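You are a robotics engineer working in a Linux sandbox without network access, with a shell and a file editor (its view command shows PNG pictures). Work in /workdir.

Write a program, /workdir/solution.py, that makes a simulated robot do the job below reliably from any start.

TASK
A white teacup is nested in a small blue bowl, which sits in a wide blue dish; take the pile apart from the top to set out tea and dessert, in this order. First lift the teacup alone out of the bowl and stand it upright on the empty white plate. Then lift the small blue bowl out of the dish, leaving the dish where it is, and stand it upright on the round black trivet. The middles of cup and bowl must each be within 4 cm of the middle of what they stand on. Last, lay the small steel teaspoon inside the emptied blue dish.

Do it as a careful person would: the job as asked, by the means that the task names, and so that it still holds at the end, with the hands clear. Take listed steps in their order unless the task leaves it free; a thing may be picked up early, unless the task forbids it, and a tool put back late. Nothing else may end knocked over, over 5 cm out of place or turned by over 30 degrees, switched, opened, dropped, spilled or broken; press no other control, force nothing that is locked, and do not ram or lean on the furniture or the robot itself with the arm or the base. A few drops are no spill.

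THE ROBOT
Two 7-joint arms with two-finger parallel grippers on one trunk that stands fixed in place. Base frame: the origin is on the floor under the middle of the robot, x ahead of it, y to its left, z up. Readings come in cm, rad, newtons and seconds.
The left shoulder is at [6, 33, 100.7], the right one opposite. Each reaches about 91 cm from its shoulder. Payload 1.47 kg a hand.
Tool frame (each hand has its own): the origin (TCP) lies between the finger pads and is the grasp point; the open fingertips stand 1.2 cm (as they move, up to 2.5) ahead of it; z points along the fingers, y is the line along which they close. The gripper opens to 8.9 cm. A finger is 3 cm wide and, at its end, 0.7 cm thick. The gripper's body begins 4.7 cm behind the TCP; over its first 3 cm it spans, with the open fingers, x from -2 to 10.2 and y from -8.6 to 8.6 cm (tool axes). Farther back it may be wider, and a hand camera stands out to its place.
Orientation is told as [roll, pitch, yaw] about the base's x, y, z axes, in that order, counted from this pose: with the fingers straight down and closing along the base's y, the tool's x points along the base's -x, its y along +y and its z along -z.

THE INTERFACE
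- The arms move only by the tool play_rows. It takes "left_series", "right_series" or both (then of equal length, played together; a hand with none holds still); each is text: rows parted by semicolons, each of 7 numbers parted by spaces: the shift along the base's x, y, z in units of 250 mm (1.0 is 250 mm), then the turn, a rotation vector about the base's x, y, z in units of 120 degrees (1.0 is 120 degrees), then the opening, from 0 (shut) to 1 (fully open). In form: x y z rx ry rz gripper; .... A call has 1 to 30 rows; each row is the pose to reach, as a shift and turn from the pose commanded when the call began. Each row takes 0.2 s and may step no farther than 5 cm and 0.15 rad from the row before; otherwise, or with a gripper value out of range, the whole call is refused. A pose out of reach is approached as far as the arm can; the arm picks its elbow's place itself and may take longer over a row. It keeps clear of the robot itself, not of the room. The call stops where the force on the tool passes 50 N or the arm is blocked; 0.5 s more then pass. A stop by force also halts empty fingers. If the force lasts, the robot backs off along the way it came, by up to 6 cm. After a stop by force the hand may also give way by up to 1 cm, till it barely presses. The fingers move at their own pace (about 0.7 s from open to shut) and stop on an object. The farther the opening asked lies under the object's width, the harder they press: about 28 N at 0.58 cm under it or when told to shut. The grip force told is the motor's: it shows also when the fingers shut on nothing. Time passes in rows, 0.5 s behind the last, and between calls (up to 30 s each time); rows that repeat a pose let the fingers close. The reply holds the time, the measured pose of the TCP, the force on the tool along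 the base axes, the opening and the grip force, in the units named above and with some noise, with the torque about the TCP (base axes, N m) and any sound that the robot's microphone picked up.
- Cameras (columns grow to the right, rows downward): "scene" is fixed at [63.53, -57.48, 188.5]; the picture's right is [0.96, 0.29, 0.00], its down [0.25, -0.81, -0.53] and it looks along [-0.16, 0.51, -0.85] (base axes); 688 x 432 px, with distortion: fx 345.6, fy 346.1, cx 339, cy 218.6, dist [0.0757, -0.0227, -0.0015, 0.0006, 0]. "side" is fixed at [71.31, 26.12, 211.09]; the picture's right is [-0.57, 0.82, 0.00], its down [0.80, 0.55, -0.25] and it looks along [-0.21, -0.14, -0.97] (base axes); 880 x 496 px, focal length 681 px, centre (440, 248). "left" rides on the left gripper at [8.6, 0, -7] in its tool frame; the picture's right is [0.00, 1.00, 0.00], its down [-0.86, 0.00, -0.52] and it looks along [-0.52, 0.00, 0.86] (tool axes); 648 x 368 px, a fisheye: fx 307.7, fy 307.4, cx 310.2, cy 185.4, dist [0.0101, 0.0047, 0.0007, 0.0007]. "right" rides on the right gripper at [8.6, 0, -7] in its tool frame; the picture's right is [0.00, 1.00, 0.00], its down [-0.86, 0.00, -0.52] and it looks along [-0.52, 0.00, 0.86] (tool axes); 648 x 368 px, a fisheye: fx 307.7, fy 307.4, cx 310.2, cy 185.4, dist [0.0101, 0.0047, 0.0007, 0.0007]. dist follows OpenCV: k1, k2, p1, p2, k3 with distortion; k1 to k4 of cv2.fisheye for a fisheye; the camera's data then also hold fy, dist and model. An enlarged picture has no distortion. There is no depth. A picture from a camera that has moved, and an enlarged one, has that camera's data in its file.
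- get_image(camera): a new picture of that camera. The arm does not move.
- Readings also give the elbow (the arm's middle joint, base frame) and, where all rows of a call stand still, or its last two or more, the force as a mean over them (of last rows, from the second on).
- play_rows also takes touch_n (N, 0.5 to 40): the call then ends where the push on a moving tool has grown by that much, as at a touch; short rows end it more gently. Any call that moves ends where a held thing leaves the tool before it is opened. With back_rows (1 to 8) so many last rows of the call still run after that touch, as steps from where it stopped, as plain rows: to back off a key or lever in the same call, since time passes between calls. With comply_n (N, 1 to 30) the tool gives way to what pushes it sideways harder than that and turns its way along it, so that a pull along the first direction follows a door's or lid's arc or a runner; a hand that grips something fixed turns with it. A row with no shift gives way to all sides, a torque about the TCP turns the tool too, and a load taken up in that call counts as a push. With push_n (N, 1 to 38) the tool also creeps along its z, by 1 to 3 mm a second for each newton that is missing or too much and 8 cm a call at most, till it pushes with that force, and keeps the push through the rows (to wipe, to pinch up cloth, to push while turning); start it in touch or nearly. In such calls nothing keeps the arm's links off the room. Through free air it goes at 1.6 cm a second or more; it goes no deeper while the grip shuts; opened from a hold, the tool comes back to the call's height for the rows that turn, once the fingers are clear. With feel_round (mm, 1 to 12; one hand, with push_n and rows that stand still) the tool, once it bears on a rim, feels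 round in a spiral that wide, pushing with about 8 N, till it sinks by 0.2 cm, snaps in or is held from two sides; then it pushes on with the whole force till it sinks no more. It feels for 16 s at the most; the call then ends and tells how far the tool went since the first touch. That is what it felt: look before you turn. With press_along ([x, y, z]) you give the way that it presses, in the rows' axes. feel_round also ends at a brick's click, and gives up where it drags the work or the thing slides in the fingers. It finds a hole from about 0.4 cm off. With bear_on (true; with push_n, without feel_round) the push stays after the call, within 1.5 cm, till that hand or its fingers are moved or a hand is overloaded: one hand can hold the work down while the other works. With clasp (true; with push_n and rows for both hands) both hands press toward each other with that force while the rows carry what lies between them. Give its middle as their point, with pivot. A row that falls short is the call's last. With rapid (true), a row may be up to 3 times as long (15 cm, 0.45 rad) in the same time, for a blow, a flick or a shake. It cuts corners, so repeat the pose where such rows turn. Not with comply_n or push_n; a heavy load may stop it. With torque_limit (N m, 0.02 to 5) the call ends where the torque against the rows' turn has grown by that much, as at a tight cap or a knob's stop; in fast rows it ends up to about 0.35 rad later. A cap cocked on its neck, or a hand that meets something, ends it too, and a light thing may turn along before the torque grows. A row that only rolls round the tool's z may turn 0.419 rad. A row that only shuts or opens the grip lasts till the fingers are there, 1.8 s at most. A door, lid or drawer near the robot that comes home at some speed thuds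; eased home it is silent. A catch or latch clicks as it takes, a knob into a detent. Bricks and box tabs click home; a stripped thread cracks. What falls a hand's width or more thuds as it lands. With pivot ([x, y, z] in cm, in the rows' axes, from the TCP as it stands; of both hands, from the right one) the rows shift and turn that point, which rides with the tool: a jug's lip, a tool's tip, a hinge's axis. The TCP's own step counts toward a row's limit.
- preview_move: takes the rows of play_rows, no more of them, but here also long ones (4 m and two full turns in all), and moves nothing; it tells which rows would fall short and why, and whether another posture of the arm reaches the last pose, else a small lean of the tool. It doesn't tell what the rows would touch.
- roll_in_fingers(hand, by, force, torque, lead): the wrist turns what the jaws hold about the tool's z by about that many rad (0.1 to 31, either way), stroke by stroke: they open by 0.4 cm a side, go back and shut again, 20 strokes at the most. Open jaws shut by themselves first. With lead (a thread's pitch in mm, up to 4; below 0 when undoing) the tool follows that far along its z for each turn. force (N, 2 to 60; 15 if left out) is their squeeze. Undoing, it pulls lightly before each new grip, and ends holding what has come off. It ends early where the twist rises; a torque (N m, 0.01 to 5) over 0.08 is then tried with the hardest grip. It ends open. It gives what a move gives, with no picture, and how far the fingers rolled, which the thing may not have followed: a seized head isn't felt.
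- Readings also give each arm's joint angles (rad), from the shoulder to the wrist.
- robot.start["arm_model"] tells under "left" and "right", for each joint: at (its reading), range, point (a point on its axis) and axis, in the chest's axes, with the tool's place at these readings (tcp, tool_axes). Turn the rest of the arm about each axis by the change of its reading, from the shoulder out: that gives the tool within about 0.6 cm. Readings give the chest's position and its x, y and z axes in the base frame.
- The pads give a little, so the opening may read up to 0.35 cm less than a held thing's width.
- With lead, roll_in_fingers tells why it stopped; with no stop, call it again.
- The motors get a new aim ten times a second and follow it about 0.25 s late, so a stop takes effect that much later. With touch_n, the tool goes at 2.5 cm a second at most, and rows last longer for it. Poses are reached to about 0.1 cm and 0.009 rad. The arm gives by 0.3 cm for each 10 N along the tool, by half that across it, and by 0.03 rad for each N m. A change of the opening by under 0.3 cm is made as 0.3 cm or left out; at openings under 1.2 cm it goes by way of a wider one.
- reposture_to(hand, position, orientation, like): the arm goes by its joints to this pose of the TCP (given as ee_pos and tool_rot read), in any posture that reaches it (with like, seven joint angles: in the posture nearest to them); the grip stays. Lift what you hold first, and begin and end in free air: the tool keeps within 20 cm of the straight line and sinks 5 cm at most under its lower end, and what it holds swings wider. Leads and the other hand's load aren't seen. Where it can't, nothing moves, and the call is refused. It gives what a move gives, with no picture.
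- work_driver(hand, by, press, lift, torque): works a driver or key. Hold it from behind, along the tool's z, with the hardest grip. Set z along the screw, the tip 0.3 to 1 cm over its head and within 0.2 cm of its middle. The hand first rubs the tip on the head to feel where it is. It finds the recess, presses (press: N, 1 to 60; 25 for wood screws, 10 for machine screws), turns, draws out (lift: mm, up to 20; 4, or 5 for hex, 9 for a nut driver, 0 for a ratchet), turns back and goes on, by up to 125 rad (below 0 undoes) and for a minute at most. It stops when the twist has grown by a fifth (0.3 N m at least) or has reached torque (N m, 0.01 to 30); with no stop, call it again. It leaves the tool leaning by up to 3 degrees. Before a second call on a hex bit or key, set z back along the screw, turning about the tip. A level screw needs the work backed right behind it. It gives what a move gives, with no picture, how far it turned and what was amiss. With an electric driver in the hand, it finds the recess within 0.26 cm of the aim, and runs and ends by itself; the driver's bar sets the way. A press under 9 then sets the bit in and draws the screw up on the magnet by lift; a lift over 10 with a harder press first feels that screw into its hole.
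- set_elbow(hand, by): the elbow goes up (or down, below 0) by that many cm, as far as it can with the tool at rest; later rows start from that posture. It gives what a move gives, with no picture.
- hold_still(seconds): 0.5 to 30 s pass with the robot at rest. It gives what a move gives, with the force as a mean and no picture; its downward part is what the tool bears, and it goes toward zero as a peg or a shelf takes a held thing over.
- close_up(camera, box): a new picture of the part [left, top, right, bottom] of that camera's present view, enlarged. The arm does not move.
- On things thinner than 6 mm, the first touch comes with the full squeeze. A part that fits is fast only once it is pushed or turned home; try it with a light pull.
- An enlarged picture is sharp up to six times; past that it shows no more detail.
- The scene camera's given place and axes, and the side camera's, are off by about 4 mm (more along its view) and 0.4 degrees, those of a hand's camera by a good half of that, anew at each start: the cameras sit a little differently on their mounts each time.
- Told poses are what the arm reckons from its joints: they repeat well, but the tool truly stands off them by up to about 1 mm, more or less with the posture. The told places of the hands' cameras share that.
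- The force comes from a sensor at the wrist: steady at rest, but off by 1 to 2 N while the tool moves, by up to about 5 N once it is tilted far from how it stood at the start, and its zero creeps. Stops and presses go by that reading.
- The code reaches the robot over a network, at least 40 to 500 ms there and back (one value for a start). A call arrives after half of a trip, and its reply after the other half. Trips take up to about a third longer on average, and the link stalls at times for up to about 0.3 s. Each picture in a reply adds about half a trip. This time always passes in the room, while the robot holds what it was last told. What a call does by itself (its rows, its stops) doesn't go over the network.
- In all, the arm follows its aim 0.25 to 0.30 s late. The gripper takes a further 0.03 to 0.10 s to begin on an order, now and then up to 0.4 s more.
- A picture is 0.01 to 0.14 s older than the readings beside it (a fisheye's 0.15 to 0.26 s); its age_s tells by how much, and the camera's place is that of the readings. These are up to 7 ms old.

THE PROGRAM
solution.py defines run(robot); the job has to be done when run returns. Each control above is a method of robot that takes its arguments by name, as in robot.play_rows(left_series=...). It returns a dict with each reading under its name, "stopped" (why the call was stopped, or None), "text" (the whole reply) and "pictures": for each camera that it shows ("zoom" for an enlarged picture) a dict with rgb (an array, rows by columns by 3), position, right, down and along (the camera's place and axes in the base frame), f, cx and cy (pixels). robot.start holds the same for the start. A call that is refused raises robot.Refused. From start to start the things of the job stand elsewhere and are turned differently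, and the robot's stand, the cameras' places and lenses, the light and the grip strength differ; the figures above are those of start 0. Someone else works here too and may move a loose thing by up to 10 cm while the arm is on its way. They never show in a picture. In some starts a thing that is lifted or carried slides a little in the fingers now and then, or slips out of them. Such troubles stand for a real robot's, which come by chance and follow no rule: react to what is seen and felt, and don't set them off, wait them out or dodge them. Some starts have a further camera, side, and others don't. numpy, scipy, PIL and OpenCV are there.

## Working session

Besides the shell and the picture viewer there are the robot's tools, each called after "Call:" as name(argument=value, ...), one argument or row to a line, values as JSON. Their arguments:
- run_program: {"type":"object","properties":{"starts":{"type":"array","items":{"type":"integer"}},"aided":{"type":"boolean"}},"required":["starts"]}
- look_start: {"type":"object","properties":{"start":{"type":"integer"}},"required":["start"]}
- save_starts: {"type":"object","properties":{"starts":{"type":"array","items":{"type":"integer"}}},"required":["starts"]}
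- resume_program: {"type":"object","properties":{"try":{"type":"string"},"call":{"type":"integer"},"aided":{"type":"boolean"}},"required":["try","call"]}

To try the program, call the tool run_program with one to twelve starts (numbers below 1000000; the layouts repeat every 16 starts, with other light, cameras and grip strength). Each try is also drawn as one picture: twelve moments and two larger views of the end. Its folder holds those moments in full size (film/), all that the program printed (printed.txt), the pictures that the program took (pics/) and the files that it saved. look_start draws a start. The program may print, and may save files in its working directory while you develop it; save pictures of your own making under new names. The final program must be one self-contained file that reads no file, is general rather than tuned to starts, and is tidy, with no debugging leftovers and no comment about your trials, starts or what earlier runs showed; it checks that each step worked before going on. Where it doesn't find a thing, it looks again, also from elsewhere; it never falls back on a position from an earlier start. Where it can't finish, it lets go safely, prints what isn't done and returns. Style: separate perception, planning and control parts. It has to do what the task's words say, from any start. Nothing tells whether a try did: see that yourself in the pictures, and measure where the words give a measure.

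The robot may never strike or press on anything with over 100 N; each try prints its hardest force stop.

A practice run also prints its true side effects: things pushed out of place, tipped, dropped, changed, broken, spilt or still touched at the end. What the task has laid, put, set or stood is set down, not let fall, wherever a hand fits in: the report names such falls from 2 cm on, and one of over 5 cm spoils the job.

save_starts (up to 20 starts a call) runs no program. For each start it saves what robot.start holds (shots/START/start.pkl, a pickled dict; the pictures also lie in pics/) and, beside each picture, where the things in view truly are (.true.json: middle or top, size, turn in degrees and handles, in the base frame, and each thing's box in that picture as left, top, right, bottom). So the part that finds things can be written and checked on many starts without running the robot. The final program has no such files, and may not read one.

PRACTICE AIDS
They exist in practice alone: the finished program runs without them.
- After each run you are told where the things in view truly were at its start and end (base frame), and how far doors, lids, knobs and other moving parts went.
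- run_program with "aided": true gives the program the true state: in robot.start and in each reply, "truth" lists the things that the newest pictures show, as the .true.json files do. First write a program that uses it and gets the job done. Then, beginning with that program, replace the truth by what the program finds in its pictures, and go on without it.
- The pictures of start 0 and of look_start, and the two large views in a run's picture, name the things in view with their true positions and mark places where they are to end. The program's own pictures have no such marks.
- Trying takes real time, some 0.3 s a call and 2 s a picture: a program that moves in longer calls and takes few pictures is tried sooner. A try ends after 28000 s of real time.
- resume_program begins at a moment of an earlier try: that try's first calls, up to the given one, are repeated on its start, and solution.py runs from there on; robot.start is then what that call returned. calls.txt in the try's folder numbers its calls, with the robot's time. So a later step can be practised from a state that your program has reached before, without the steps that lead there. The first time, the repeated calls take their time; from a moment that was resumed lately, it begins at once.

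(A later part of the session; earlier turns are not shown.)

```bash
cd /workdir && ls && ls dev runs && cat build.sh && wc -l dev/*.py && cat dev/p0_head.py dev/p1_perception.py
```

```text
build.sh
dev
mont.py
pics
runs
shots
solution.py
start0
tl.py
dev:
aided1.py
h_spoon.py
harness.py
lib0.py
meas.py
meas2.py
meas3.py
p0_head.py
p1_perception.py
p1b_spoon.py
p2_planning.py
p3_control.py
p4_job.py
t1.py
t2.py

runs:
002_start0
003_start6
004_start0
004_start1
004_start10
004_start11
004_start14
004_start2
004_start3
004_start4
004_start5
004_start7
004_start8
004_start9
008_start0
009_start0
010_start1
010_start11
#!/bin/bash
cd /workdir/dev; cat p0_head.py p1_perception.py p1b_spoon.py p2_planning.py p3_control.py p4_job.py "$@" > ../solution.py; cd ..; python3 -c "import solution"
  119 dev/aided1.py
    6 dev/h_spoon.py
   57 dev/harness.py
   38 dev/lib0.py
   15 dev/meas.py
   15 dev/meas2.py
    8 dev/meas3.py
   87 dev/p0_head.py
  271 dev/p1_perception.py
   78 dev/p1b_spoon.py
  257 dev/p2_planning.py
  123 dev/p3_control.py
  266 dev/p4_job.py
   24 dev/t1.py
   17 dev/t2.py
 1381 total
"""Take a pile of crockery apart to set out tea and dessert.

The teacup goes from the small bowl onto the plate, the small bowl from the
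dish onto the trivet, and the teaspoon into the emptied dish.

Lengths are in cm and angles in rad, in the robot's base frame unless said otherwise.
"""
from dataclasses import dataclass, field, replace

import cv2
import numpy as np
from scipy.optimize import least_squares, minimize
from scipy.spatial.transform import Rotation

UP = np.array([0.0, 0.0, 1.0])


# =============================================================================
# The things and the gripper
# =============================================================================

@dataclass(frozen=True)
class Kind:
    """A round thing, told by its rim."""
    name: str
    radius: float       # of the line that the rim shows in a picture
    height: float       # of that line over the foot
    cue: str            # the picture quantity in which the line shows
    profile: str        # across the line: "fall" (outward), "step" (either way) or "ridge"
    section: tuple      # of its upper side: (distance from the middle, height over the foot)


CUP = Kind("teacup", 4.18, 6.2, "light", "ridge", ((0, 6.3), (7.0, 6.3)))
BOWL = Kind("small bowl", 5.72, 5.2, "red", "fall", ((0, 0.9), (2.5, 1.0), (4.6, 2.8), (5.5, 5.3), (5.9, 5.3)))
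DISH = Kind("dish", 11.4, 4.3, "blue", "fall", ((0, 0.6), (4.6, 0.6), (7.8, 3.8), (11.5, 4.5)))
PLATE = Kind("plate", 9.92, 1.9, "light", "step", ((0, 0.6), (6.0, 0.6), (10.0, 2.0)))
TRIVET = Kind("trivet", 9.0, 1.5, "dark", "fall", ((0, 1.8), (9.0, 1.8)))

SPOON_HALF_LENGTH = 7.0
SPOON_NECK = 2.4            # from the spoon's middle to where its head begins
SPOON_HEAD_HALF_WIDTH = 1.42
SPOON_HEIGHT = 0.7          # of its outline over what it lies on

TOOL_DOWN = np.diag([-1.0, 1.0, -1.0])      # the tool's axes at zero roll, pitch and yaw
FINGERTIP = 2.5                             # ahead of the TCP, with the fingers nearly shut
FULL_OPENING = 8.9
HAND_CAMERA = np.array([8.6, 0.0, -7.0])    # in the tool frame
HANDS = ("left", "right")


def unit(vector):
    return vector / np.linalg.norm(vector, axis=-1, keepdims=True)


def heading(angle):
    """The level unit vector at this angle from the base's x."""
    return np.array([np.cos(angle), np.sin(angle), 0.0])


def bearing(vector):
    return float(np.arctan2(vector[1], vector[0]))


def wrap(angle):
    return (angle + np.pi) % (2 * np.pi) - np.pi


def apart(a, b):
    """The level distance between two points."""
    return float(np.hypot(a[0] - b[0], a[1] - b[1]))


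def at_height(point, z):
    return np.array([point[0], point[1], z])


def tipping(normal):
    """The shortest rotation that takes the vertical to this normal."""
    axis = np.cross(UP, normal)
    sine = np.linalg.norm(axis)
    return Rotation.from_rotvec(axis * np.arctan2(sine, normal[2]) / max(sine, 1e-9))


def turning(angle):
    return Rotation.from_rotvec(angle * UP)


# =============================================================================
# Perception
# =============================================================================

@dataclass(frozen=True)
class Rim:
    """A round thing as seen: the middle and the normal of its rim."""
    kind: Kind
    centre: np.ndarray
    normal: np.ndarray = field(default_factory=UP.copy)
    score: float = 0.0

    @property
    def tilt(self):
        return float(np.arccos(np.clip(self.normal[2], -1, 1)))

    @property
    def foot(self):
        return self.centre - self.kind.height * self.normal

    def spokes(self, count):
        """Unit vectors from the middle toward the rim, evenly spread."""
        angles = np.linspace(0, 2 * np.pi, count, endpoint=False)
        return tipping(self.normal).apply(np.stack([np.cos(angles), np.sin(angles), 0 * angles], 1))


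@dataclass(frozen=True)
class Spoon:
    """The teaspoon as seen: its middle, and the bearing and slope from its handle to its head."""
    centre: np.ndarray
    angle: float
    score: float = 0.0
    slope: float = 0.0

    @property
    def normal(self):
        return np.cos(self.slope) * UP - np.sin(self.slope) * heading(self.angle)

    @property
    def foot(self):
        return self.centre - SPOON_HEIGHT * self.normal


class View:
    """One picture with its camera. `hidden` lists convex bodies that stand in its way."""

    def __init__(self, picture, hidden=()):
        self.picture = picture
        self.position = np.asarray(picture["position"], float)
        self.axes = np.array([picture["right"], picture["down"], picture["along"]], float)
        rgb = np.asarray(picture["rgb"], np.float32)
        red, blue, light = (np.log(image + 12) for image in (rgb[..., 0], rgb[..., 2], rgb.mean(2)))
        self.images = {"light": light, "dark": -light, "red": red, "blue": blue - red,
                       "clear": self._clear_part(rgb, hidden)}

    def _clear_part(self, rgb, hidden):
        clear = np.ones(rgb.shape[:2], np.uint8)
        for corners in hidden:
            pixels = np.clip(self.project(corners), -3000, 3000).astype(np.int32)
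            cv2.fillConvexPoly(clear, cv2.convexHull(pixels), 0)
        return cv2.erode(clear, np.ones((7, 7), np.uint8), borderValue=0).astype(np.float32)

    def project(self, points):
        picture = self.picture
        x, y, z = np.moveaxis((points - self.position) @ self.axes.T, -1, 0)
        off_axis = np.hypot(x, y) + 1e-9
        angle = np.arctan2(off_axis, z)
        if picture.get("model") == "fisheye":
            bent = angle * np.polyval([*picture["dist"][::-1], 1], angle ** 2)
            u, v = x * bent / off_axis, y * bent / off_axis
        else:
            spread = np.tan(np.minimum(angle, 1.5))
            u, v = x * spread / off_axis, y * spread / off_axis
            if picture.get("dist") is not None:
                k1, k2, p1, p2, k3 = picture["dist"]
                r2 = np.minimum(spread ** 2, 2.5)
                gain = np.polyval([k3, k2, k1, 1], r2)
                u, v = (u * gain + 2 * p1 * u * v + p2 * (r2 + 2 * u * u),
                        v * gain + 2 * p2 * u * v + p1 * (r2 + 2 * v * v))
        return np.stack([picture["cx"] + picture["f"] * u,
                         picture["cy"] + picture.get("fy", picture["f"]) * v], -1)

    def sample(self, points, cue):
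        """A cue's values at a two-dimensional array of points, and which of them are in view."""
        pixels = np.clip(self.project(points), -9, 9999).astype(np.float32)
        values = cv2.remap(self.images[cue], pixels, None, cv2.INTER_LINEAR, borderMode=cv2.BORDER_REPLICATE)
        return values, cv2.remap(self.images["clear"], pixels, None, cv2.INTER_NEAREST) > 0

    def pixel_size(self, point):
        return np.linalg.norm(point - self.position) / self.picture["f"]

    def box_around(self, point, radius):
        """The part of the picture that shows a ball round the point, or None if that is out of view."""
        rows, columns = self.images["light"].shape
        u, v = self.project(point)
        if not (0 < u < columns and 0 < v < rows):
            return None
        half = 1.2 * radius / self.pixel_size(point)
        return [int(max(u - half, 0)), int(max(v - half, 0)), int(min(u + half, columns)), int(min(v + half, rows))]


def plane_grid(centre, half_sizes, cell, normal=UP):
    """Points on a plane; on a level one the rows run along x and the columns along y."""
    first, second = tipping(normal).as_matrix().T[:2]
    along, across = (cell * np.arange(-(half // cell), half // cell + 1) for half in half_sizes)
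    return centre + along[:, None, None] * first + across[None, :, None] * second


def edge_field(view, grid, cue, faint):
    """Edges on a plane: their strength (0 to 1; a half at a slope of `faint`), direction, and what is in view."""
    values, seen = view.sample(grid, cue)
    slope_x, slope_y = np.gradient(cv2.GaussianBlur(values, (0, 0), 0.8))
    power = slope_x ** 2 + slope_y ** 2
    return seen * power / (power + faint ** 2), np.arctan2(slope_y, slope_x), seen


def outline_kernel(points, weights):
    """Spread weights at points (in cells from the middle) over a correlation kernel."""
    half = int(np.abs(points).max()) + 2
    kernel = np.zeros((2 * half + 1, 2 * half + 1), np.float32)
    low = np.floor(points).astype(int)
    for corner in ((0, 0), (0, 1), (1, 0), (1, 1)):
        share = np.prod(1 - np.abs(low + corner - points), axis=1)
        np.add.at(kernel, tuple((low + corner + half).T), share * weights / len(points))
    return kernel


def correlate(image, points, weights):
    return cv2.filter2D(image.astype(np.float32), -1, outline_kernel(points, weights),
                        borderType=cv2.BORDER_CONSTANT)


def edge_waves(strength, direction, orders):
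    return {(wave, order): (strength * wave(order * direction)).astype(np.float32)
            for order in orders for wave in (np.cos, np.sin)}


def outline_match(waves, points, directions):
    """For each cell, how well the edges agree with an outline laid there (1 at best)."""
    return 2 * sum(correlate(image, points, wave(order * directions))
                   for (wave, order), image in waves.items()) / len(waves)


def peaks(scores, count, spacing):
    """The indices of the highest cells that are this many cells apart."""
    scores = scores.copy()
    for _ in range(count):
        row, column = np.unravel_index(np.argmax(scores), scores.shape)
        yield row, column
        cv2.circle(scores, (int(column), int(row)), int(spacing), -1.0, -1)


def rim_candidates(view, kind, centre, half_sizes, normal=UP, count=2):
    """The best places for a rim on the plane through `centre`, at most `half_sizes` from it."""
    cell = kind.radius / 26
    margin = kind.radius + 3 * cell
    grid = plane_grid(centre, np.add(half_sizes, margin), cell, normal)
    strength, direction, seen = edge_field(view, grid, kind.cue, 0.04 if kind.profile == "fall" else 0.008)
    angles = np.linspace(0, 2 * np.pi, 180, endpoint=False)
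    circle = kind.radius / cell * np.stack([np.cos(angles), np.sin(angles)], 1)
    waves = edge_waves(strength, direction, (1, 2, 4) if kind.profile == "fall" else (2, 4))
    scores = outline_match(waves, circle, angles + np.pi) / np.maximum(correlate(seen, circle, 1.0), 0.7)
    inner = (slice(int(margin / cell), -int(margin / cell)),) * 2
    scores, grid = scores[inner], grid[inner]
    return [Rim(kind, grid[index], normal, float(scores[index])) for index in peaks(scores, count, 5)]


def rim_edges(view, rim, width):
    """Look across the rim, `width` to either side. Gives the points where it shows, and the share that is in view."""
    kind, spokes = rim.kind, rim.spokes(120)
    blur = max(0.06, 0.7 * view.pixel_size(rim.centre))
    flank = max(0.3, 2 * blur) if kind.profile == "ridge" else 1.5 * blur
    step = blur / 3
    shift, reach = round(flank / step), int(max(width, 2 * blur) / step)
    radii = kind.radius + step * np.arange(-reach - shift, reach + shift + 1)
    values, seen = view.sample(rim.centre + radii[None, :, None] * spokes[:, None], kind.cue)
    values = cv2.GaussianBlur(values, (0, 0), sigmaX=2, sigmaY=0.6)
    inside, on, outside = values[:, :-2 * shift], values[:, shift:-shift], values[:, 2 * shift:]
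    if kind.profile == "ridge":
        response, least = on - (inside + outside) / 2 - 0.4 * np.abs(inside - outside), 0.012
    elif kind.profile == "step":
        response, least = np.maximum(inside - outside, 0.6 * (outside - inside)), 0.012
    else:
        response, least = inside - outside, 0.1
    best, seen = response.argmax(1), seen.all(1)
    shows = seen & (response.max(1) > least) & (best > 0) & (best < 2 * reach)
    return (rim.centre + radii[best + shift, None] * spokes)[shows], seen.mean()


def rim_misses(view, rim, points):
    """How far outside the rim the lines of sight through these points cross its plane."""
    rays = points - view.position
    crossings = view.position + rays * ((rim.centre - view.position) @ rim.normal / (rays @ rim.normal))[:, None]
    return np.linalg.norm(crossings - rim.centre, axis=1) - rim.kind.radius


def fit_rim(views, rim, freedom):
    """Fit a rim to its edges: x and y (freedom 2), also z (3), also its tilt (5).

    The result's score is the share of the rim in view on which an edge lies.
    """
    def moved(start, change):
        change = np.pad(change, (0, 5 - freedom))
        normal = unit(tipping(start.normal).apply([change[3], change[4], start.kind.radius]))
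        return replace(start, centre=start.centre + change[:3], normal=normal)

    def misses(change, start, edges):
        trial = moved(start, change)
        return np.concatenate([rim_misses(view, trial, points) / tolerance
                               for view, points, tolerance in zip(views, edges, tolerances)] + [0.1 * change])

    tolerances = [max(0.022 * rim.kind.radius, 0.8 * view.pixel_size(rim.centre)) for view in views]
    for width in (0.7, 0.5, 0.35):
        edges = [rim_edges(view, rim, width)[0] for view in views]
        if sum(map(len, edges)) < 25:
            return replace(rim, score=0.0)
        rim = moved(rim, least_squares(misses, np.zeros(freedom), args=(rim, edges), loss="cauchy", max_nfev=20).x)
    hits = in_view = 0.0
    for view, tolerance in zip(views, tolerances):
        points, share = rim_edges(view, rim, 4 * tolerance)
        hits += np.sum(np.abs(rim_misses(view, rim, points)) < tolerance) / 120
        in_view += max(share, 0.6)
    return replace(rim, score=hits / in_view)


def ring_median(view, rim, cue, low, high):
    """A cue's median over a band round the rim's middle, between two multiples of its radius."""
    radii = rim.kind.radius * np.linspace(low, high, 8)
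    values, seen = view.sample(rim.centre + radii[None, :, None] * rim.spokes(60)[:, None], cue)
    return float(np.median(values[seen])) if seen.any() else np.nan


def has_right_colour(view, rim):
    blue, light = (ring_median(view, rim, cue, 0.82, 0.95) - ring_median(view, rim, cue, 1.1, 1.3)
                   for cue in ("blue", "light"))
    if rim.kind is DISH:
        return blue > 0.3
    if rim.kind is PLATE:
        return blue < 0.2 and light > -0.2
    if rim.kind is TRIVET:
        return blue < 0.25 and light < -0.25
    return ring_median(view, rim, "blue", 0.2, 0.9) < 0.3


def find_rim(views, kind, centre, half_sizes, foot_heights, freedom):
    """The best standing rim of this kind round `centre` in any of the views, or None."""
    found = []
    for view in views:
        for z in foot_heights:
            for candidate in rim_candidates(view, kind, at_height(centre, z + kind.height), half_sizes, count=4):
                if candidate.score > 0.3 and has_right_colour(view, candidate):
                    rim = fit_rim([view], candidate, freedom)
                    if rim.score > 0.45 and abs(rim.foot[2] - z) < 0.05 * np.linalg.norm(rim.centre - view.position):
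                        found.append(rim)
    return max(found, key=lambda rim: rim.score, default=None)


def find_handle(view, cup):
    """The bearing of the cup's handle: a light bar that stands out from under the rim."""
    count = 120
    spokes = cup.spokes(count)
    sideways = np.cross(cup.normal, spokes)
    radii, depths = np.linspace(5.0, 6.4, 8), np.linspace(0.7, 1.3, 8)
    middle = cup.centre + radii[None, :, None] * spokes[:, None] - depths[None, :, None] * cup.normal
    (left, seen_left), (on, _), (right, seen_right) = (view.sample(middle + side * sideways[:, None], "red")
                                                       for side in (-0.85, 0.0, 0.85))
    contrast = np.tanh(8 * np.minimum(on - left, on - right)) * (seen_left & seen_right)
    contrast = contrast.mean(1)
    return 2 * np.pi / count * int(np.argmax(np.roll(contrast, 1) + contrast + np.roll(contrast, -1)))
```

```bash
cd /workdir && cat dev/p1b_spoon.py dev/p2_planning.py
```

```text
def spoon_outline(angle, grown=0.0):
    """Points about the spoon's middle, with their edge directions: of its handle, and of its head."""
    along = np.linspace(-SPOON_HALF_LENGTH + 0.3, SPOON_NECK - 0.2 - grown, 60)
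    half_width = np.interp(along, [-SPOON_HALF_LENGTH, -4.0, SPOON_NECK], [0.44, 0.42, 0.18]) + grown
    handle = np.concatenate([along + 1j * half_width, along - 1j * half_width])
    turn = np.linspace(-2.7, 2.7, 80)
    long, short = (SPOON_HALF_LENGTH - SPOON_NECK) / 2 + grown, SPOON_HEAD_HALF_WIDTH + grown
    head = (SPOON_HALF_LENGTH + SPOON_NECK) / 2 + long * np.cos(turn) + 1j * short * np.sin(turn)
    return (turned_part(handle, np.pi / 2, angle),
            turned_part(head, np.arctan2(long * np.sin(turn), short * np.cos(turn)), angle))


def spoon_overrun(angle):
    """Where the edges of the handle and of the head would go on if they belonged to a longer thing."""
    past = SPOON_HALF_LENGTH + np.linspace(0.8, 3.0, 15)
    return (turned_part(np.concatenate([-past + 0.4j, -past - 0.4j]), np.pi / 2, angle),
            turned_part(np.concatenate([past - 0.8 + 1.2j, past - 0.8 - 1.2j]), np.pi / 2, angle))


def turned_part(points, directions, angle):
    points = points * np.exp(1j * angle)
    return np.stack([points.real, points.imag], 1), directions + np.full(len(points), angle)


def spoon_score(match, clutter, angle):
    """Handle and head both have to show, to end where a spoon's do, and to have few edges round them."""
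    handle, head = (np.maximum(match(*part) - 0.6 * np.maximum(match(*overrun), 0) - 0.6 * clutter(around[0]), 0)
                    for part, overrun, around in zip(spoon_outline(angle), spoon_overrun(angle), spoon_outline(angle, 1.2)))
    return np.sqrt(handle * head)


def spoon_candidates(view, centre, half_sizes, count=3):
    """The best places for the spoon on the level plane through `centre`."""
    cell = 0.22
    grid = plane_grid(centre, np.add(half_sizes, SPOON_HALF_LENGTH), cell)
    strength, direction, _ = edge_field(view, grid, "red", 0.035)
    waves, strong = edge_waves(strength, direction, (2,)), strength ** 3
    angles = np.linspace(0, 2 * np.pi, 72, endpoint=False)
    scores = np.array([spoon_score(lambda points, directions: outline_match(waves, points / cell, directions),
                                   lambda points: correlate(strong, points / cell, 1.0), angle) for angle in angles])
    best, turned = scores.max(0), scores.argmax(0)
    return [Spoon(grid[index], angles[turned[index]], float(best[index])) for index in peaks(best, count, 3 / cell)]


def fit_spoon(view, spoon):
    """Shift and turn the spoon's outline on its plane till it lies best on the edges."""
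    cell, half = max(0.12, 0.7 * view.pixel_size(spoon.centre)), SPOON_HALF_LENGTH + 5
    grid = plane_grid(spoon.centre, (half, half), cell)
    strength, direction, _ = edge_field(view, grid, "red", 0.03)
    layers = np.dstack([*edge_waves(strength, direction, (2,)).values(), strength ** 3]).astype(np.float32)

    def score(change):
        def read(points):
            cells = ((points + change[:2]) / cell + len(grid) // 2)[None, :, ::-1].astype(np.float32)
            return cv2.remap(layers, cells, None, cv2.INTER_LINEAR)[0].T

        def match(points, directions):
            cosine, sine, _ = read(points)
            return np.mean(cosine * np.cos(2 * directions) + sine * np.sin(2 * directions))

        return float(spoon_score(match, lambda points: read(points)[2].mean(),
                                 spoon.angle + change[2] / SPOON_HALF_LENGTH))

    change = minimize(lambda trial: -score(trial), np.zeros(3), method="Nelder-Mead",
                      options={"initial_simplex": 0.25 * np.eye(4, 3, -1), "xatol": 0.02, "fatol": 1e-3}).x
    return Spoon(spoon.centre + [change[0], change[1], 0], spoon.angle + change[2] / SPOON_HALF_LENGTH, score(change))


def spoon_looks(view, spoon):
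    """Of the spoon's head: how much lighter it is than its surroundings, and how mottled."""
    def light(growths):
        points = np.array([spoon_outline(spoon.angle, grown)[1][0] for grown in growths])
        return view.sample(spoon.centre + np.pad(points, ((0, 0), (0, 0), (0, 1))), "light")[0]

    head, around = light((-0.3, -0.5, -0.7, -0.9, -1.2)), light((1.2, 1.6))
    return float(np.percentile(head, 75) - np.median(around)), float(head.std())


# =============================================================================
# Planning
# =============================================================================

CARRY_CLEARANCE = 1.6       # under a carried thing
TRAVEL_HEIGHT = 15.0        # of an empty hand over the counter


@dataclass(frozen=True)
class Pose:
    """A pose of the tool: the TCP, the direction from the fingers to the wrist, and the turn about that."""
    position: np.ndarray
    back: np.ndarray
    yaw: float

    @staticmethod
    def of(position, rotation):
        back = rotation.apply(UP)
        return Pose(np.asarray(position, float), back, float((tipping(back).inv() * rotation).as_rotvec()[2]))

    @staticmethod
    def leaning(toward, lean, camera_bearing):
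        """At the origin, the fingers pointing down and by `lean` toward a bearing."""
        return Pose(np.zeros(3), np.cos(lean) * UP - np.sin(lean) * heading(toward), wrap(camera_bearing + np.pi))

    @property
    def rotation(self):
        return tipping(self.back) * turning(self.yaw)

    def points(self, in_tool_frame):
        return self.position + np.asarray(in_tool_frame, float) @ (self.rotation.as_matrix() @ TOOL_DOWN).T

    def shifted(self, shift):
        return replace(self, position=self.position + shift)

    def backed_off(self, distance):
        return self.shifted(distance * self.back)

    def raised_to(self, z):
        return self.shifted(max(z - self.position[2], 0.0) * UP)


def box_corners(xs, ys, zs):
    return np.array(np.meshgrid(xs, ys, zs)).reshape(3, -1).T


def fingertip_points(opening):
    inner, outer = opening / 2, opening / 2 + 0.7
    return box_corners((-1.5, 0, 1.5), (-outer, -inner, inner, outer), (FINGERTIP,))


GRIPPER_BODY = np.vstack([box_corners((-1.6, 1.6), (-3.5, 0, 3.5), (-1.0,)),
                          box_corners((-2, 2), (-7, -3.5, 0, 3.5, 7), (-4.7,)),
                          box_corners((6, 10.2), (-2.5, 2.5), (-5.0,)),
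                          box_corners((-6, 4), (-5, 0, 5), (-11.0, -20.0))])


class Counter:
    """What is known of the counter: its height, and the round things on it."""

    def __init__(self, height):
        self.height = height
        self.rims = {}

    def note(self, rim):
        self.rims[rim.kind] = rim

    def top(self, points, margin=0.0, without=None):
        """The height of whatever stands at these points, or within `margin` of them."""
        top = np.full(np.shape(points)[:-1], self.height)
        for kind, rim in self.rims.items():
            if kind is not without:
                radii, heights = np.transpose(kind.section)
                distance = np.linalg.norm((points - (rim.centre + rim.foot) / 2)[..., :2], axis=-1)
                base = rim.centre[2] - kind.height + kind.radius * np.sin(rim.tilt)
                over = base + np.interp(distance + margin, radii, heights)
                top = np.where(distance < radii[-1] + margin, np.maximum(top, over), top)
        return top

    def clearance(self, points, margin=0.0, without=None):
        return float(np.min(points[:, 2] - self.top(points, margin, without)))

    def overhang(self, points):
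        """How far points stand out past the plate, where the counter may end at a wall."""
        if PLATE not in self.rims:
            return 0.0
        plate = self.rims[PLATE].centre
        return float(np.max(np.sign(plate[1]) * (points[:, 1] - plate[1]))) - PLATE.radius


class Reach:
    """Which poses suit one arm, from its model."""

    def __init__(self, model, chest):
        joints = np.array(model["point"], float)
        fingers = np.array(model["tool_axes"][2], float)
        wrist_to_tcp = np.array(model["tcp"]) - joints[5]
        self.shoulder = np.asarray(chest, float) + joints[1]
        self.span = np.linalg.norm(joints[3] - joints[1]) + np.linalg.norm(joints[5] - joints[3])
        self.hand_length = wrist_to_tcp @ fingers
        self.wrist_offset = np.linalg.norm(wrist_to_tcp - self.hand_length * fingers)
        self.roll_sense = -np.sign(np.dot(model["axis"][6], fingers))

    def outward(self, point):
        return bearing(point - self.shoulder)

    def spare(self, pose):
        """By how much the arm could stretch farther."""
        flange = pose.position + self.hand_length * pose.back - self.shoulder
        along = flange @ pose.back
        return self.span - np.hypot(along, np.linalg.norm(flange - along * pose.back) - self.wrist_offset)

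    def strain(self, pose):
        """Zero for an easy pose. It grows as the arm stretches and as the last joint nears its end."""
        spare, roll = self.spare(pose), abs(wrap(pose.yaw + np.pi - self.outward(pose.position)))
        if spare < 0.8 or roll > 2.7:
            return np.inf
        return 0.3 * max(4.0 - spare, 0.0) + 2.0 * max(roll - 2.0, 0.0)

    def unwound(self, start, last_joint, poses):
        """The poses, each with its yaw counted the way round that keeps the last joint in its range."""
        result = []
        for pose in poses:
            swing = wrap(self.outward(pose.position) - self.outward(start.position))
            neutral = start.yaw + swing - self.roll_sense * last_joint
            result.append(replace(pose, yaw=neutral + wrap(pose.yaw - neutral)))
        return result

    def rest(self, counter):
        side = np.sign(self.shoulder[1])
        return Pose(at_height(self.shoulder + [28.0, 0.0, 0.0], counter.height + 28.0), UP, side * np.pi / 2)


@dataclass(frozen=True)
class Pinch:
    """How a wall is pinched: one finger inside, one outside, leaning as the wall does."""
    radius: float
    depth: float
    lean: float
    opening: float


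PINCHES = {CUP: Pinch(4.25, 2.8, np.radians(10), 2.1), BOWL: Pinch(5.8, 2.7, np.radians(19), 2.4)}
SPOON_OPENING = 2.6
HANDLE_BERTH = np.radians(43)       # kept between the cup's handle and the pinch


@dataclass(frozen=True)
class Grip:
    """A way to hold a thing: the tool's pose from the thing's foot while it stands level."""
    local: Pose
    opening: float
    depth: float        # how far the fingers go in past the thing's top
    cost: float = 0.0

    def pose(self, foot, turn=0.0, normal=UP):
        rotation = tipping(normal) * turning(turn)
        return Pose.of(foot + rotation.apply(self.local.position), rotation * self.local.rotation)


@dataclass(frozen=True)
class Plan:
    hand: str
    grip: Grip
    turn: float         # about the vertical, between taking the thing and setting it down
    cost: float


def rim_grips(kind, handle=None):
    """Pinches all round a rim, except at the handle, with the camera to either side."""
    pinch = PINCHES[kind]
    if handle is None:
        places = np.linspace(0, 2 * np.pi, 24, endpoint=False)
    else:
        places = handle + np.linspace(HANDLE_BERTH, 2 * np.pi - HANDLE_BERTH, 19)
    for place in places:
        for side in (-1, 1):
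            pose = Pose.leaning(place + np.pi, pinch.lean, place + side * np.pi / 2)
            pose = pose.shifted(pinch.radius * heading(place) + kind.height * UP)
            yield Grip(pose.backed_off(FINGERTIP - pinch.depth), pinch.opening, pinch.depth)


def spoon_grips(spoon):
    """Grips across the spoon's middle. A hand that leans along the spoon reaches farther."""
    for toward in (spoon.angle, spoon.angle + np.pi):
        for lean in np.radians((0, 10, 18, 26, 34, 42)):
            pose = Pose.leaning(toward, lean, toward)
            lowest = pose.points([-1.3, 0, FINGERTIP])[2]
            middle = pose.points([-1.5 * np.sin(lean), 0, FINGERTIP - SPOON_HEIGHT])
            yield Grip(pose.shifted(-at_height(middle, lowest - 0.2)), SPOON_OPENING, 1.5, cost=1.5 * lean)


def pose_cost(reach, counter, pose, opening, without=None):
    """What speaks against a pose: strain, and the gripper's nearness to other things."""
    strain = reach.strain(pose.raised_to(counter.height + 13.0))
    if np.isinf(strain):
        return strain
    body = pose.points(GRIPPER_BODY)
    return (strain
            + 1.0 * max(0.1 - counter.clearance(pose.points(fingertip_points(opening)), 0.3, without), 0.0)
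            + 3.0 * max(0.8 - counter.clearance(body, 1.0, without), 0.0)
            + 2.0 * max(counter.overhang(body) + 1.0, 0.0))


def plan_transfer(reaches, counter, thing, kind, grips, goal):
    """Ways to take a thing and stand its foot at `goal`, the best first."""
    plans = []
    for grip in grips:
        taking = grip.pose(thing.foot, normal=thing.normal)
        for hand, reach in reaches.items():
            cost = grip.cost + pose_cost(reach, counter, taking, grip.opening, kind) + 3.0 * (1 - taking.back[2])
            if np.isfinite(cost):
                rest, turn = best_turn(reach, counter, grip, kind, goal)
                plans.append(Plan(hand, grip, turn, cost + rest))
    return sorted((plan for plan in plans if np.isfinite(plan.cost)), key=lambda plan: plan.cost)


def best_turn(reach, counter, grip, kind, goal, present=0.0):
    """The cost and the turn of the best way to hold a thing at `goal`."""
    return min((pose_cost(reach, counter, grip.pose(goal, present + change), grip.opening, kind) + 0.2 * abs(change),
                present + change) for change in np.radians(np.arange(-160, 161, 20)))


def carry_path(counter, grip, kind, start, goal, turns):
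    """Poses that carry a thing, level and low, from over `start` to over `goal`."""
    count = int(apart(start, goal) / 2) + 2
    feet = np.linspace(start, goal, count)
    radius = SPOON_HALF_LENGTH if kind is None else kind.radius
    needed = np.maximum(counter.top(feet, radius + 1.5, kind), counter.height + 2.0) + CARRY_CLEARANCE
    along = np.linspace(0, apart(start, goal), count)
    feet[:, 2] = np.max(needed[None, :] - 0.7 * np.abs(along[:, None] - along[None, :]), axis=1)
    return [grip.pose(foot, turn) for foot, turn in zip(feet, np.linspace(*turns, count))]


def travel_path(counter, start, goal):
    """Poses that take an empty hand to `goal`, over everything on the counter."""
    if apart(start.position, goal.position) < 2.5 and abs(wrap(goal.yaw - start.yaw)) < 0.3:
        return [goal]
    height = counter.height + TRAVEL_HEIGHT
    return [start.raised_to(height), goal.raised_to(height), goal]


def viewpoints(reach, counter, point, distance, yaw):
    """Poses from which the hand's camera sees a point past the fingers, the best first; `yaw` is preferred."""
    sight = np.array([-np.sin(0.33), 0.0, np.cos(0.33)])
    outward, options = reach.outward(point), []
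    for lean in np.radians((0, 12, 24, 36)):
        for side in np.radians(np.arange(-120, 121, 20)):
            pose = Pose.leaning(outward, lean, outward + side)
            pose = pose.shifted(point - pose.points(HAND_CAMERA + distance * sight))
            pose = pose.raised_to(counter.height + TRAVEL_HEIGHT)
            cost = pose_cost(reach, counter, pose, FULL_OPENING) + lean + 0.3 * abs(wrap(pose.yaw - yaw))
            if np.isfinite(cost):
                options.append((cost, pose))
    return [pose for _, pose in sorted(options, key=lambda option: option[0])]
```

```bash
cd /workdir && cat dev/p3_control.py dev/p4_job.py
```

```text
# =============================================================================
# Control
# =============================================================================

class Setback(Exception):
    """A move or a look did not come off."""


class Arm:
    """Moves one arm through poses and tells what it feels."""

    MAX_ROWS = 30
    TURN_PER_ROW = 0.135

    def __init__(self, robot, hand):
        self.robot, self.hand, self.reading = robot, hand, robot.start
        self.reach = Reach(robot.start["arm_model"][hand], robot.start["chest position"])
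        self.opening = min(self.width, FULL_OPENING)

    @property
    def pose(self):
        return Pose.of(self.reading[f"{self.hand}_ee_pos"],
                       Rotation.from_euler("xyz", self.reading[f"{self.hand}_tool_rot"]))

    @property
    def width(self):
        return self.reading[f"{self.hand}_grip_width"]

    @property
    def holding(self):
        return self.opening == 0.0 and self.width > 0.12

    def _steps(self, poses, shift_per_row, turn_per_row):
        """The way through the poses in rows, with a soft start and a soft end."""
        start = self.pose
        way = [start] + self.reach.unwound(start, self.reading[f"{self.hand}_joint angles"][6], poses)
        values = np.array([[*pose.position, *pose.back, pose.yaw] for pose in way])
        changes = np.diff(values, axis=0)
        lengths = np.maximum(np.linalg.norm(changes[:, :3], axis=1) / shift_per_row,
                             (1.3 * np.linalg.norm(changes[:, 3:6], axis=1) + np.abs(changes[:, 6])) / turn_per_row)
        marks = np.concatenate([[0.0], np.cumsum(lengths + 1e-6)])
        done = np.cumsum([0.4] + [1.0] * int(np.ceil(max(marks[-1] - 0.8, 0.0))) + [0.4])
        rows = np.transpose([np.interp(done / done[-1] * marks[-1], marks, column) for column in values.T])
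        return [Pose(row[:3], unit(row[3:6]), row[6]) for row in rows]

    def _series(self, steps):
        start = self.pose
        rows = [[*(step.position - start.position) / 25.0,
                 *(step.rotation * start.rotation.inv()).as_rotvec() / np.radians(120),
                 self.opening / FULL_OPENING] for step in steps]
        return {f"{self.hand}_series": "; ".join(" ".join(f"{value:.5f}" for value in row) for row in rows)}

    def _play(self, steps, **options):
        """Play rows, in as many calls as it takes. Tells whether the robot stopped them."""
        while steps:
            yaw, count = steps[0].yaw, 1
            while count < min(len(steps), self.MAX_ROWS) and abs(steps[count].yaw - yaw) < 2.6:
                count += 1
            self.reading = self.robot.play_rows(**self._series(steps[:count]), **options)
            if self.reading["stopped"]:
                return True
            aim, reached = steps[count - 1], self.pose
            if (np.linalg.norm(aim.position - reached.position) > 0.8
                    or (aim.rotation * reached.rotation.inv()).magnitude() > 0.06):
                raise Setback(f"the {self.hand} arm fell short of a pose")
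            steps = steps[count - 1:] if count < len(steps) else []
        return False

    def can_follow(self, poses):
        steps = self._steps(poses, 12.0, 0.8)
        steps = steps[::-1][::len(steps) // self.MAX_ROWS + 1][::-1]
        try:
            return "fall short" not in self.robot.preview_move(**self._series(steps))["text"]
        except self.robot.Refused:
            return False

    def move(self, poses, pace=4.0, opening=None):
        """Go through free air, `pace` cm a row, and come to rest."""
        held = self.holding
        self.opening = self.opening if opening is None else opening
        steps = self._steps(poses, pace, self.TURN_PER_ROW)
        stopped = self._play(steps + steps[-1:])
        if held and not self.holding:
            raise Setback("it slipped out of the fingers")
        if stopped:
            raise Setback(self.reading["stopped"])

    def feel_toward(self, pose, force):
        """Go slowly toward a pose, and tell whether a touch ended that. A touch counts once it repeats."""
        held, touched_at = self.holding, None
        for _ in range(6):
            stopped = self._play(self._steps([pose], 0.4, 0.05), touch_n=force)
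            if not stopped or (held and not self.holding):
                return False
            if touched_at is not None and np.linalg.norm(self.pose.position - touched_at) < 0.25:
                break
            touched_at, force = self.pose.position, force + 0.5
        return True

    def set_fingers(self, opening):
        self.opening = opening
        self.reading = self.robot.play_rows(**self._series([self.pose] * 3))

    def view(self, also_hidden=()):
        """A new picture from this hand's camera, with the fingers left out."""
        half = self.width / 2
        tip = FINGERTIP - 1.2 * (self.width / FULL_OPENING) ** 3
        fingers = [self.pose.points(box_corners((-1.6, 1.6), (side * (half - 0.1), side * (half + thick)), span))
                   for side in (-1, 1) for thick, span in ((1.1, (tip - 5, tip + 0.2)), (3.0, (tip - 6.5, tip - 3.6)))]
        return View(self.robot.get_image(camera=self.hand)["pictures"][self.hand], [*fingers, *also_hidden])


class RoomCameras:
    """The cameras that are fixed in the room."""

    def __init__(self, robot):
        self.robot = robot
        self.names = ["scene"] + [name for name in ("side",) if name in robot.start["pictures"]]

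    def views(self):
        return [View(self.robot.get_image(camera=name)["pictures"][name]) for name in self.names]


# =============================================================================
# The job
# =============================================================================

WORKSPACE_MIDDLE = np.array([60.0, 0.0, 0.0])
WORKSPACE_HALF_SIZES = (24.0, 78.0)
WORKTOP_HEIGHTS = (82.0, 90.0, 98.0)        # where the search for the counter begins
FOOT_HEIGHTS = (0.3, 1.1, 1.9)              # over the counter, of a cup or bowl that stands on something
ATTEMPTS = 7


class Job:
    def __init__(self, robot):
        self.robot = robot
        self.arms = {hand: Arm(robot, hand) for hand in HANDS}
        self.room = RoomCameras(robot)
        self.counter = Counter(WORKTOP_HEIGHTS[1])
        self.last_seen = {}         # by kind; the spoon's is None
        self.resting = set()

    # ---- moving an empty hand ----

    def rest(self, hand):
        if hand not in self.resting:
            arm = self.arms[hand]
            arm.move(travel_path(self.counter, arm.pose, arm.reach.rest(self.counter)))
            self.resting.add(hand)

    def employ(self, hand):
        """The arm, once the other one is out of its way."""
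        self.rest(HANDS[1 - HANDS.index(hand)])
        self.resting.discard(hand)
        return self.arms[hand]

    def look_at(self, point, hand, distance=24.0, turn=0.0):
        """A close view of a point, by this hand if it can; `turn` asks for one from another side."""
        for candidate in sorted(HANDS, key=lambda name: name != hand):
            arm = self.arms[candidate]
            for pose in viewpoints(arm.reach, self.counter, point, distance, arm.pose.yaw + turn)[:8]:
                path = travel_path(self.counter, arm.pose, pose)
                if self.employ(candidate).can_follow(path):
                    arm.move(path, opening=FULL_OPENING)
                    return arm.view()
        raise Setback("no hand can look at the place")

    # ---- finding things ----

    def sweep(self, start):
        """Places all along the counter, the nearest to `start` first."""
        x = self.counter.rims[DISH].centre[0] if DISH in self.counter.rims else WORKSPACE_MIDDLE[0]
        places = [np.array([x, y, self.counter.height + 4]) for y in np.linspace(-54, 42, 5)]
        return sorted(places, key=lambda place: apart(place, start))

    def survey(self):
        """Find the dish, and by it the counter's height; then the plate and the trivet."""
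        views = self.room.views()
        dish = find_rim(views, DISH, WORKSPACE_MIDDLE, WORKSPACE_HALF_SIZES, WORKTOP_HEIGHTS, 3)
        if dish:
            self.counter.height = dish.foot[2]
            self.counter.note(dish)
        for kind in (DISH, PLATE, TRIVET):
            self.find_stand(kind, views)
        dish = self.counter.rims[DISH]
        view = self.look_at(dish.centre, "left", 30.0)
        dish = find_rim([view], DISH, dish.centre, (12, 12), self.counter.height + np.array([-1.5, 0, 1.5]), 3) or dish
        self.counter.height = dish.foot[2]
        self.counter.note(dish)
        for kind in (PLATE, TRIVET):
            self.update_stand(kind, views)
        self.last_seen[CUP] = self.last_seen[BOWL] = dish.centre

    def update_stand(self, kind, views, within=13.0):
        """Look for the dish, plate or trivet round its last place. Tells whether it was seen."""
        rim = find_rim(views, kind, self.counter.rims[kind].centre, (within, within), [self.counter.height], 2)
        if rim:
            self.counter.note(rim)
        return rim is not None

    def find_stand(self, kind, views):
        """Look for the dish, plate or trivet everywhere: in these views, then with the hands."""
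        places = iter(self.sweep(WORKSPACE_MIDDLE))
        while not (rim := find_rim(views, kind, WORKSPACE_MIDDLE, WORKSPACE_HALF_SIZES, [self.counter.height], 2)):
            if (place := next(places, None)) is None:
                raise Setback(f"the {kind.name} is nowhere to be seen")
            views = [self.look_at(place, nearer_hand(place), 34.0)]
        self.counter.note(rim)

    def vessel_in(self, views, kind, place, half_sizes):
        rim = find_rim(views, kind, place, half_sizes, self.counter.height + np.array(FOOT_HEIGHTS), 5)
        if rim and rim.tilt < np.radians(7):
            rim = fit_rim(views[:1], replace(rim, normal=UP), 3)
        return rim

    def find_vessel(self, kind, hand):
        """The cup or the bowl from close by, with the view that shows it."""
        for place in [self.last_seen[kind]] + self.sweep(self.last_seen[kind]):
            place = at_height(place, self.counter.height + kind.height)
            view = self.look_at(place, hand)
            rim = self.vessel_in([view], kind, place, (14, 14))
            if rim:
                self.counter.note(rim)
                self.last_seen[kind] = rim.centre
                return rim, view
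        raise Setback(f"the {kind.name} is nowhere to be seen")

    def find_spoon(self):
        raise NotImplementedError

    # ---- taking and setting down ----

    def goal_on(self, stand):
        """Where the foot of a thing is to end on the plate or the trivet, or in the dish."""
        rim = self.counter.rims[stand]
        return at_height(rim.centre, self.counter.height + (2.3 if stand is DISH else stand.section[0][1]))

    def choose(self, thing, kind, grips, stand):
        """The best plan that the robot's own preview agrees with."""
        goal = self.goal_on(stand)
        reaches = {hand: arm.reach for hand, arm in self.arms.items()}
        for plan in plan_transfer(reaches, self.counter, thing, kind, grips, goal)[:15]:
            arm = self.employ(plan.hand)
            taking = plan.grip.pose(thing.foot, normal=thing.normal)
            if arm.can_follow([*travel_path(self.counter, arm.pose, taking),
                               *carry_path(self.counter, plan.grip, kind, thing.foot, goal, (0.0, plan.turn)),
                               plan.grip.pose(goal, plan.turn)]):
                return plan
        raise Setback("no arm reaches both it and its place")

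    def take_vessel(self, plan, rim):
        """Pinch the wall, after a last look from just over the rim. Gives the rim as it was taken."""
        arm, grip = self.employ(plan.hand), plan.grip
        for _ in range(3):
            ready = grip.pose(rim.foot, normal=rim.normal).backed_off(grip.depth + 2.0)
            arm.move(travel_path(self.counter, arm.pose, ready), opening=grip.opening)
            before, rim = rim, self.vessel_in([arm.view()], rim.kind, rim.centre, (3, 3))
            if rim is None:
                raise Setback("it is no longer under the hand")
            if np.linalg.norm(rim.centre - before.centre) < 0.8:
                break
        taking = grip.pose(rim.foot, normal=rim.normal)
        arm.move([taking.backed_off(grip.depth + 1.0)], pace=1.0)
        if arm.feel_toward(taking, 3.0):
            if np.linalg.norm(arm.pose.position - taking.position) > grip.depth - 1.5:
                arm.move([ready], pace=1.5)
                raise Setback("a finger met the rim")
            arm.move([arm.pose.backed_off(0.2)])
        self.grasp(arm, grip, widest=1.7)
        return rim

    def take_spoon(self, plan, spoon):
        """Feel for what the spoon lies on, and shut the fingers just over that."""
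        arm, grip = self.employ(plan.hand), plan.grip
        taking = grip.pose(spoon.foot, normal=spoon.normal)
        arm.move(travel_path(self.counter, arm.pose, taking.shifted(2.5 * UP)), pace=3.0, opening=grip.opening)
        if arm.feel_toward(taking.shifted(-1.2 * UP), 2.0):
            arm.move([arm.pose.shifted(0.2 * UP)])
        self.grasp(arm, grip, widest=1.5)

    def grasp(self, arm, grip, widest):
        arm.set_fingers(0.0)
        if not arm.holding or arm.width > widest:
            self.let_go(arm, grip)
            raise Setback("the fingers did not get hold of it")

    def let_go(self, arm, grip):
        arm.set_fingers(grip.opening)
        arm.move([arm.pose.backed_off(grip.depth + 2.5)], pace=1.5)

    def deliver(self, plan, kind, start, stand):
        """Carry the held thing to its stand, follow that if it has moved, and set the thing down by touch."""
        arm, grip = self.arms[plan.hand], plan.grip
        turns = (0.0, plan.turn)
        self.counter.rims.pop(kind, None)
        try:
            for _ in range(5):
                goal = self.goal_on(stand)
                path = carry_path(self.counter, grip, kind, start, goal, turns)
                arm.move([arm.pose.raised_to(path[0].position[2])] + path, pace=2.5)
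                if self.stand_stays(arm, grip, kind, stand, goal, 1.2):
                    arm.feel_toward(grip.pose(at_height(goal, self.counter.height - 1.0), turns[1]), 1.5)
                    if not arm.holding or self.stand_stays(arm, grip, kind, stand, goal, 2.0):
                        break
                start = goal
                turns = turns[1], best_turn(arm.reach, self.counter, grip, kind, self.goal_on(stand), turns[1])[1]
            else:
                raise Setback(f"the {stand.name} does not stay in its place")
            self.last_seen[kind] = held_foot(arm.pose, grip)
            self.let_go(arm, grip)
        except (Setback, self.robot.Refused):
            self.last_seen[kind] = held_foot(arm.pose, grip)
            if arm.holding:
                arm.feel_toward(arm.pose.shifted((self.counter.height - arm.pose.position[2]) * UP), 1.5)
            self.let_go(arm, grip)
            raise

    def stand_stays(self, arm, grip, kind, stand, goal, tolerance):
        """Look at the stand past the held thing, and tell whether its middle is still at `goal`."""
        hidden = []
        if kind is not None:
            rim = Rim(kind, held_foot(arm.pose, grip) + kind.height * UP)
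            hidden = [np.vstack([rim.foot + share * kind.radius * rim.spokes(16) + level * kind.height * UP
                                 for share, level in ((0.55, 0.0), (0.92, 0.4), (1.05, 1.0))])]
        if not self.update_stand(stand, [arm.view(hidden)]):
            self.update_stand(stand, self.room.views())
            tolerance += 1.5
        return apart(self.counter.rims[stand].centre, goal) < tolerance

    # ---- the steps; each tells whether it found its work done ----

    def vessel_step(self, kind, stand, tolerance):
        rim, view = self.find_vessel(kind, nearer_hand(self.counter.rims[stand].centre))
        if apart(rim.centre, self.counter.rims[stand].centre) > 12 or not self.update_stand(stand, [view]):
            self.update_stand(stand, self.room.views())
        if apart(rim.centre, self.counter.rims[stand].centre) < tolerance and rim.tilt < np.radians(10):
            return True
        if kind is CUP and (bowl := find_rim([view], BOWL, self.last_seen[BOWL], (5, 5), [self.counter.height + 0.6], 2)):
            self.counter.note(bowl)
        plan = self.choose(rim, kind, list(rim_grips(kind, find_handle(view, rim) if kind is CUP else None)), stand)
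        rim = self.take_vessel(plan, rim)
        self.deliver(plan, kind, rim.foot, stand)
        return False

    def spoon_step(self, tolerance):
        spoon = self.find_spoon()
        if apart(spoon.centre, self.counter.rims[DISH].centre) < tolerance:
            return True
        plan = self.choose(spoon, None, list(spoon_grips(spoon)), DISH)
        self.take_spoon(plan, spoon)
        self.deliver(plan, None, spoon.foot, DISH)
        return False

    def see_through(self, name, step):
        """Repeat a step till it finds its work done."""
        for _ in range(ATTEMPTS):
            try:
                if step():
                    return True
            except (Setback, self.robot.Refused) as setback:
                print(f"{name}: {setback}")
        return False

    def perform(self):
        steps = [("find the crockery", lambda: self.survey() or True),
                 ("stand the teacup on the plate", lambda: self.vessel_step(CUP, PLATE, 2.4)),
                 ("stand the small bowl on the trivet", lambda: self.vessel_step(BOWL, TRIVET, 3.0)),
                 ("lay the teaspoon in the dish", lambda: self.spoon_step(3.5))]
        for index, (name, step) in enumerate(steps):
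            if not self.see_through(name, step):
                print("Not done: " + "; ".join(name for name, _ in steps[index:]))
                break
            print(f"Done: {name}")
        for hand in HANDS:
            self.rest(hand)


def nearer_hand(point):
    return "left" if point[1] > 0 else "right"


def held_foot(pose, grip):
    """Where the foot of a thing is while the tool holds it at this pose."""
    return pose.position - (pose.rotation * grip.local.rotation.inv()).apply(grip.local.position)


def run(robot):
    Job(robot).perform()
```

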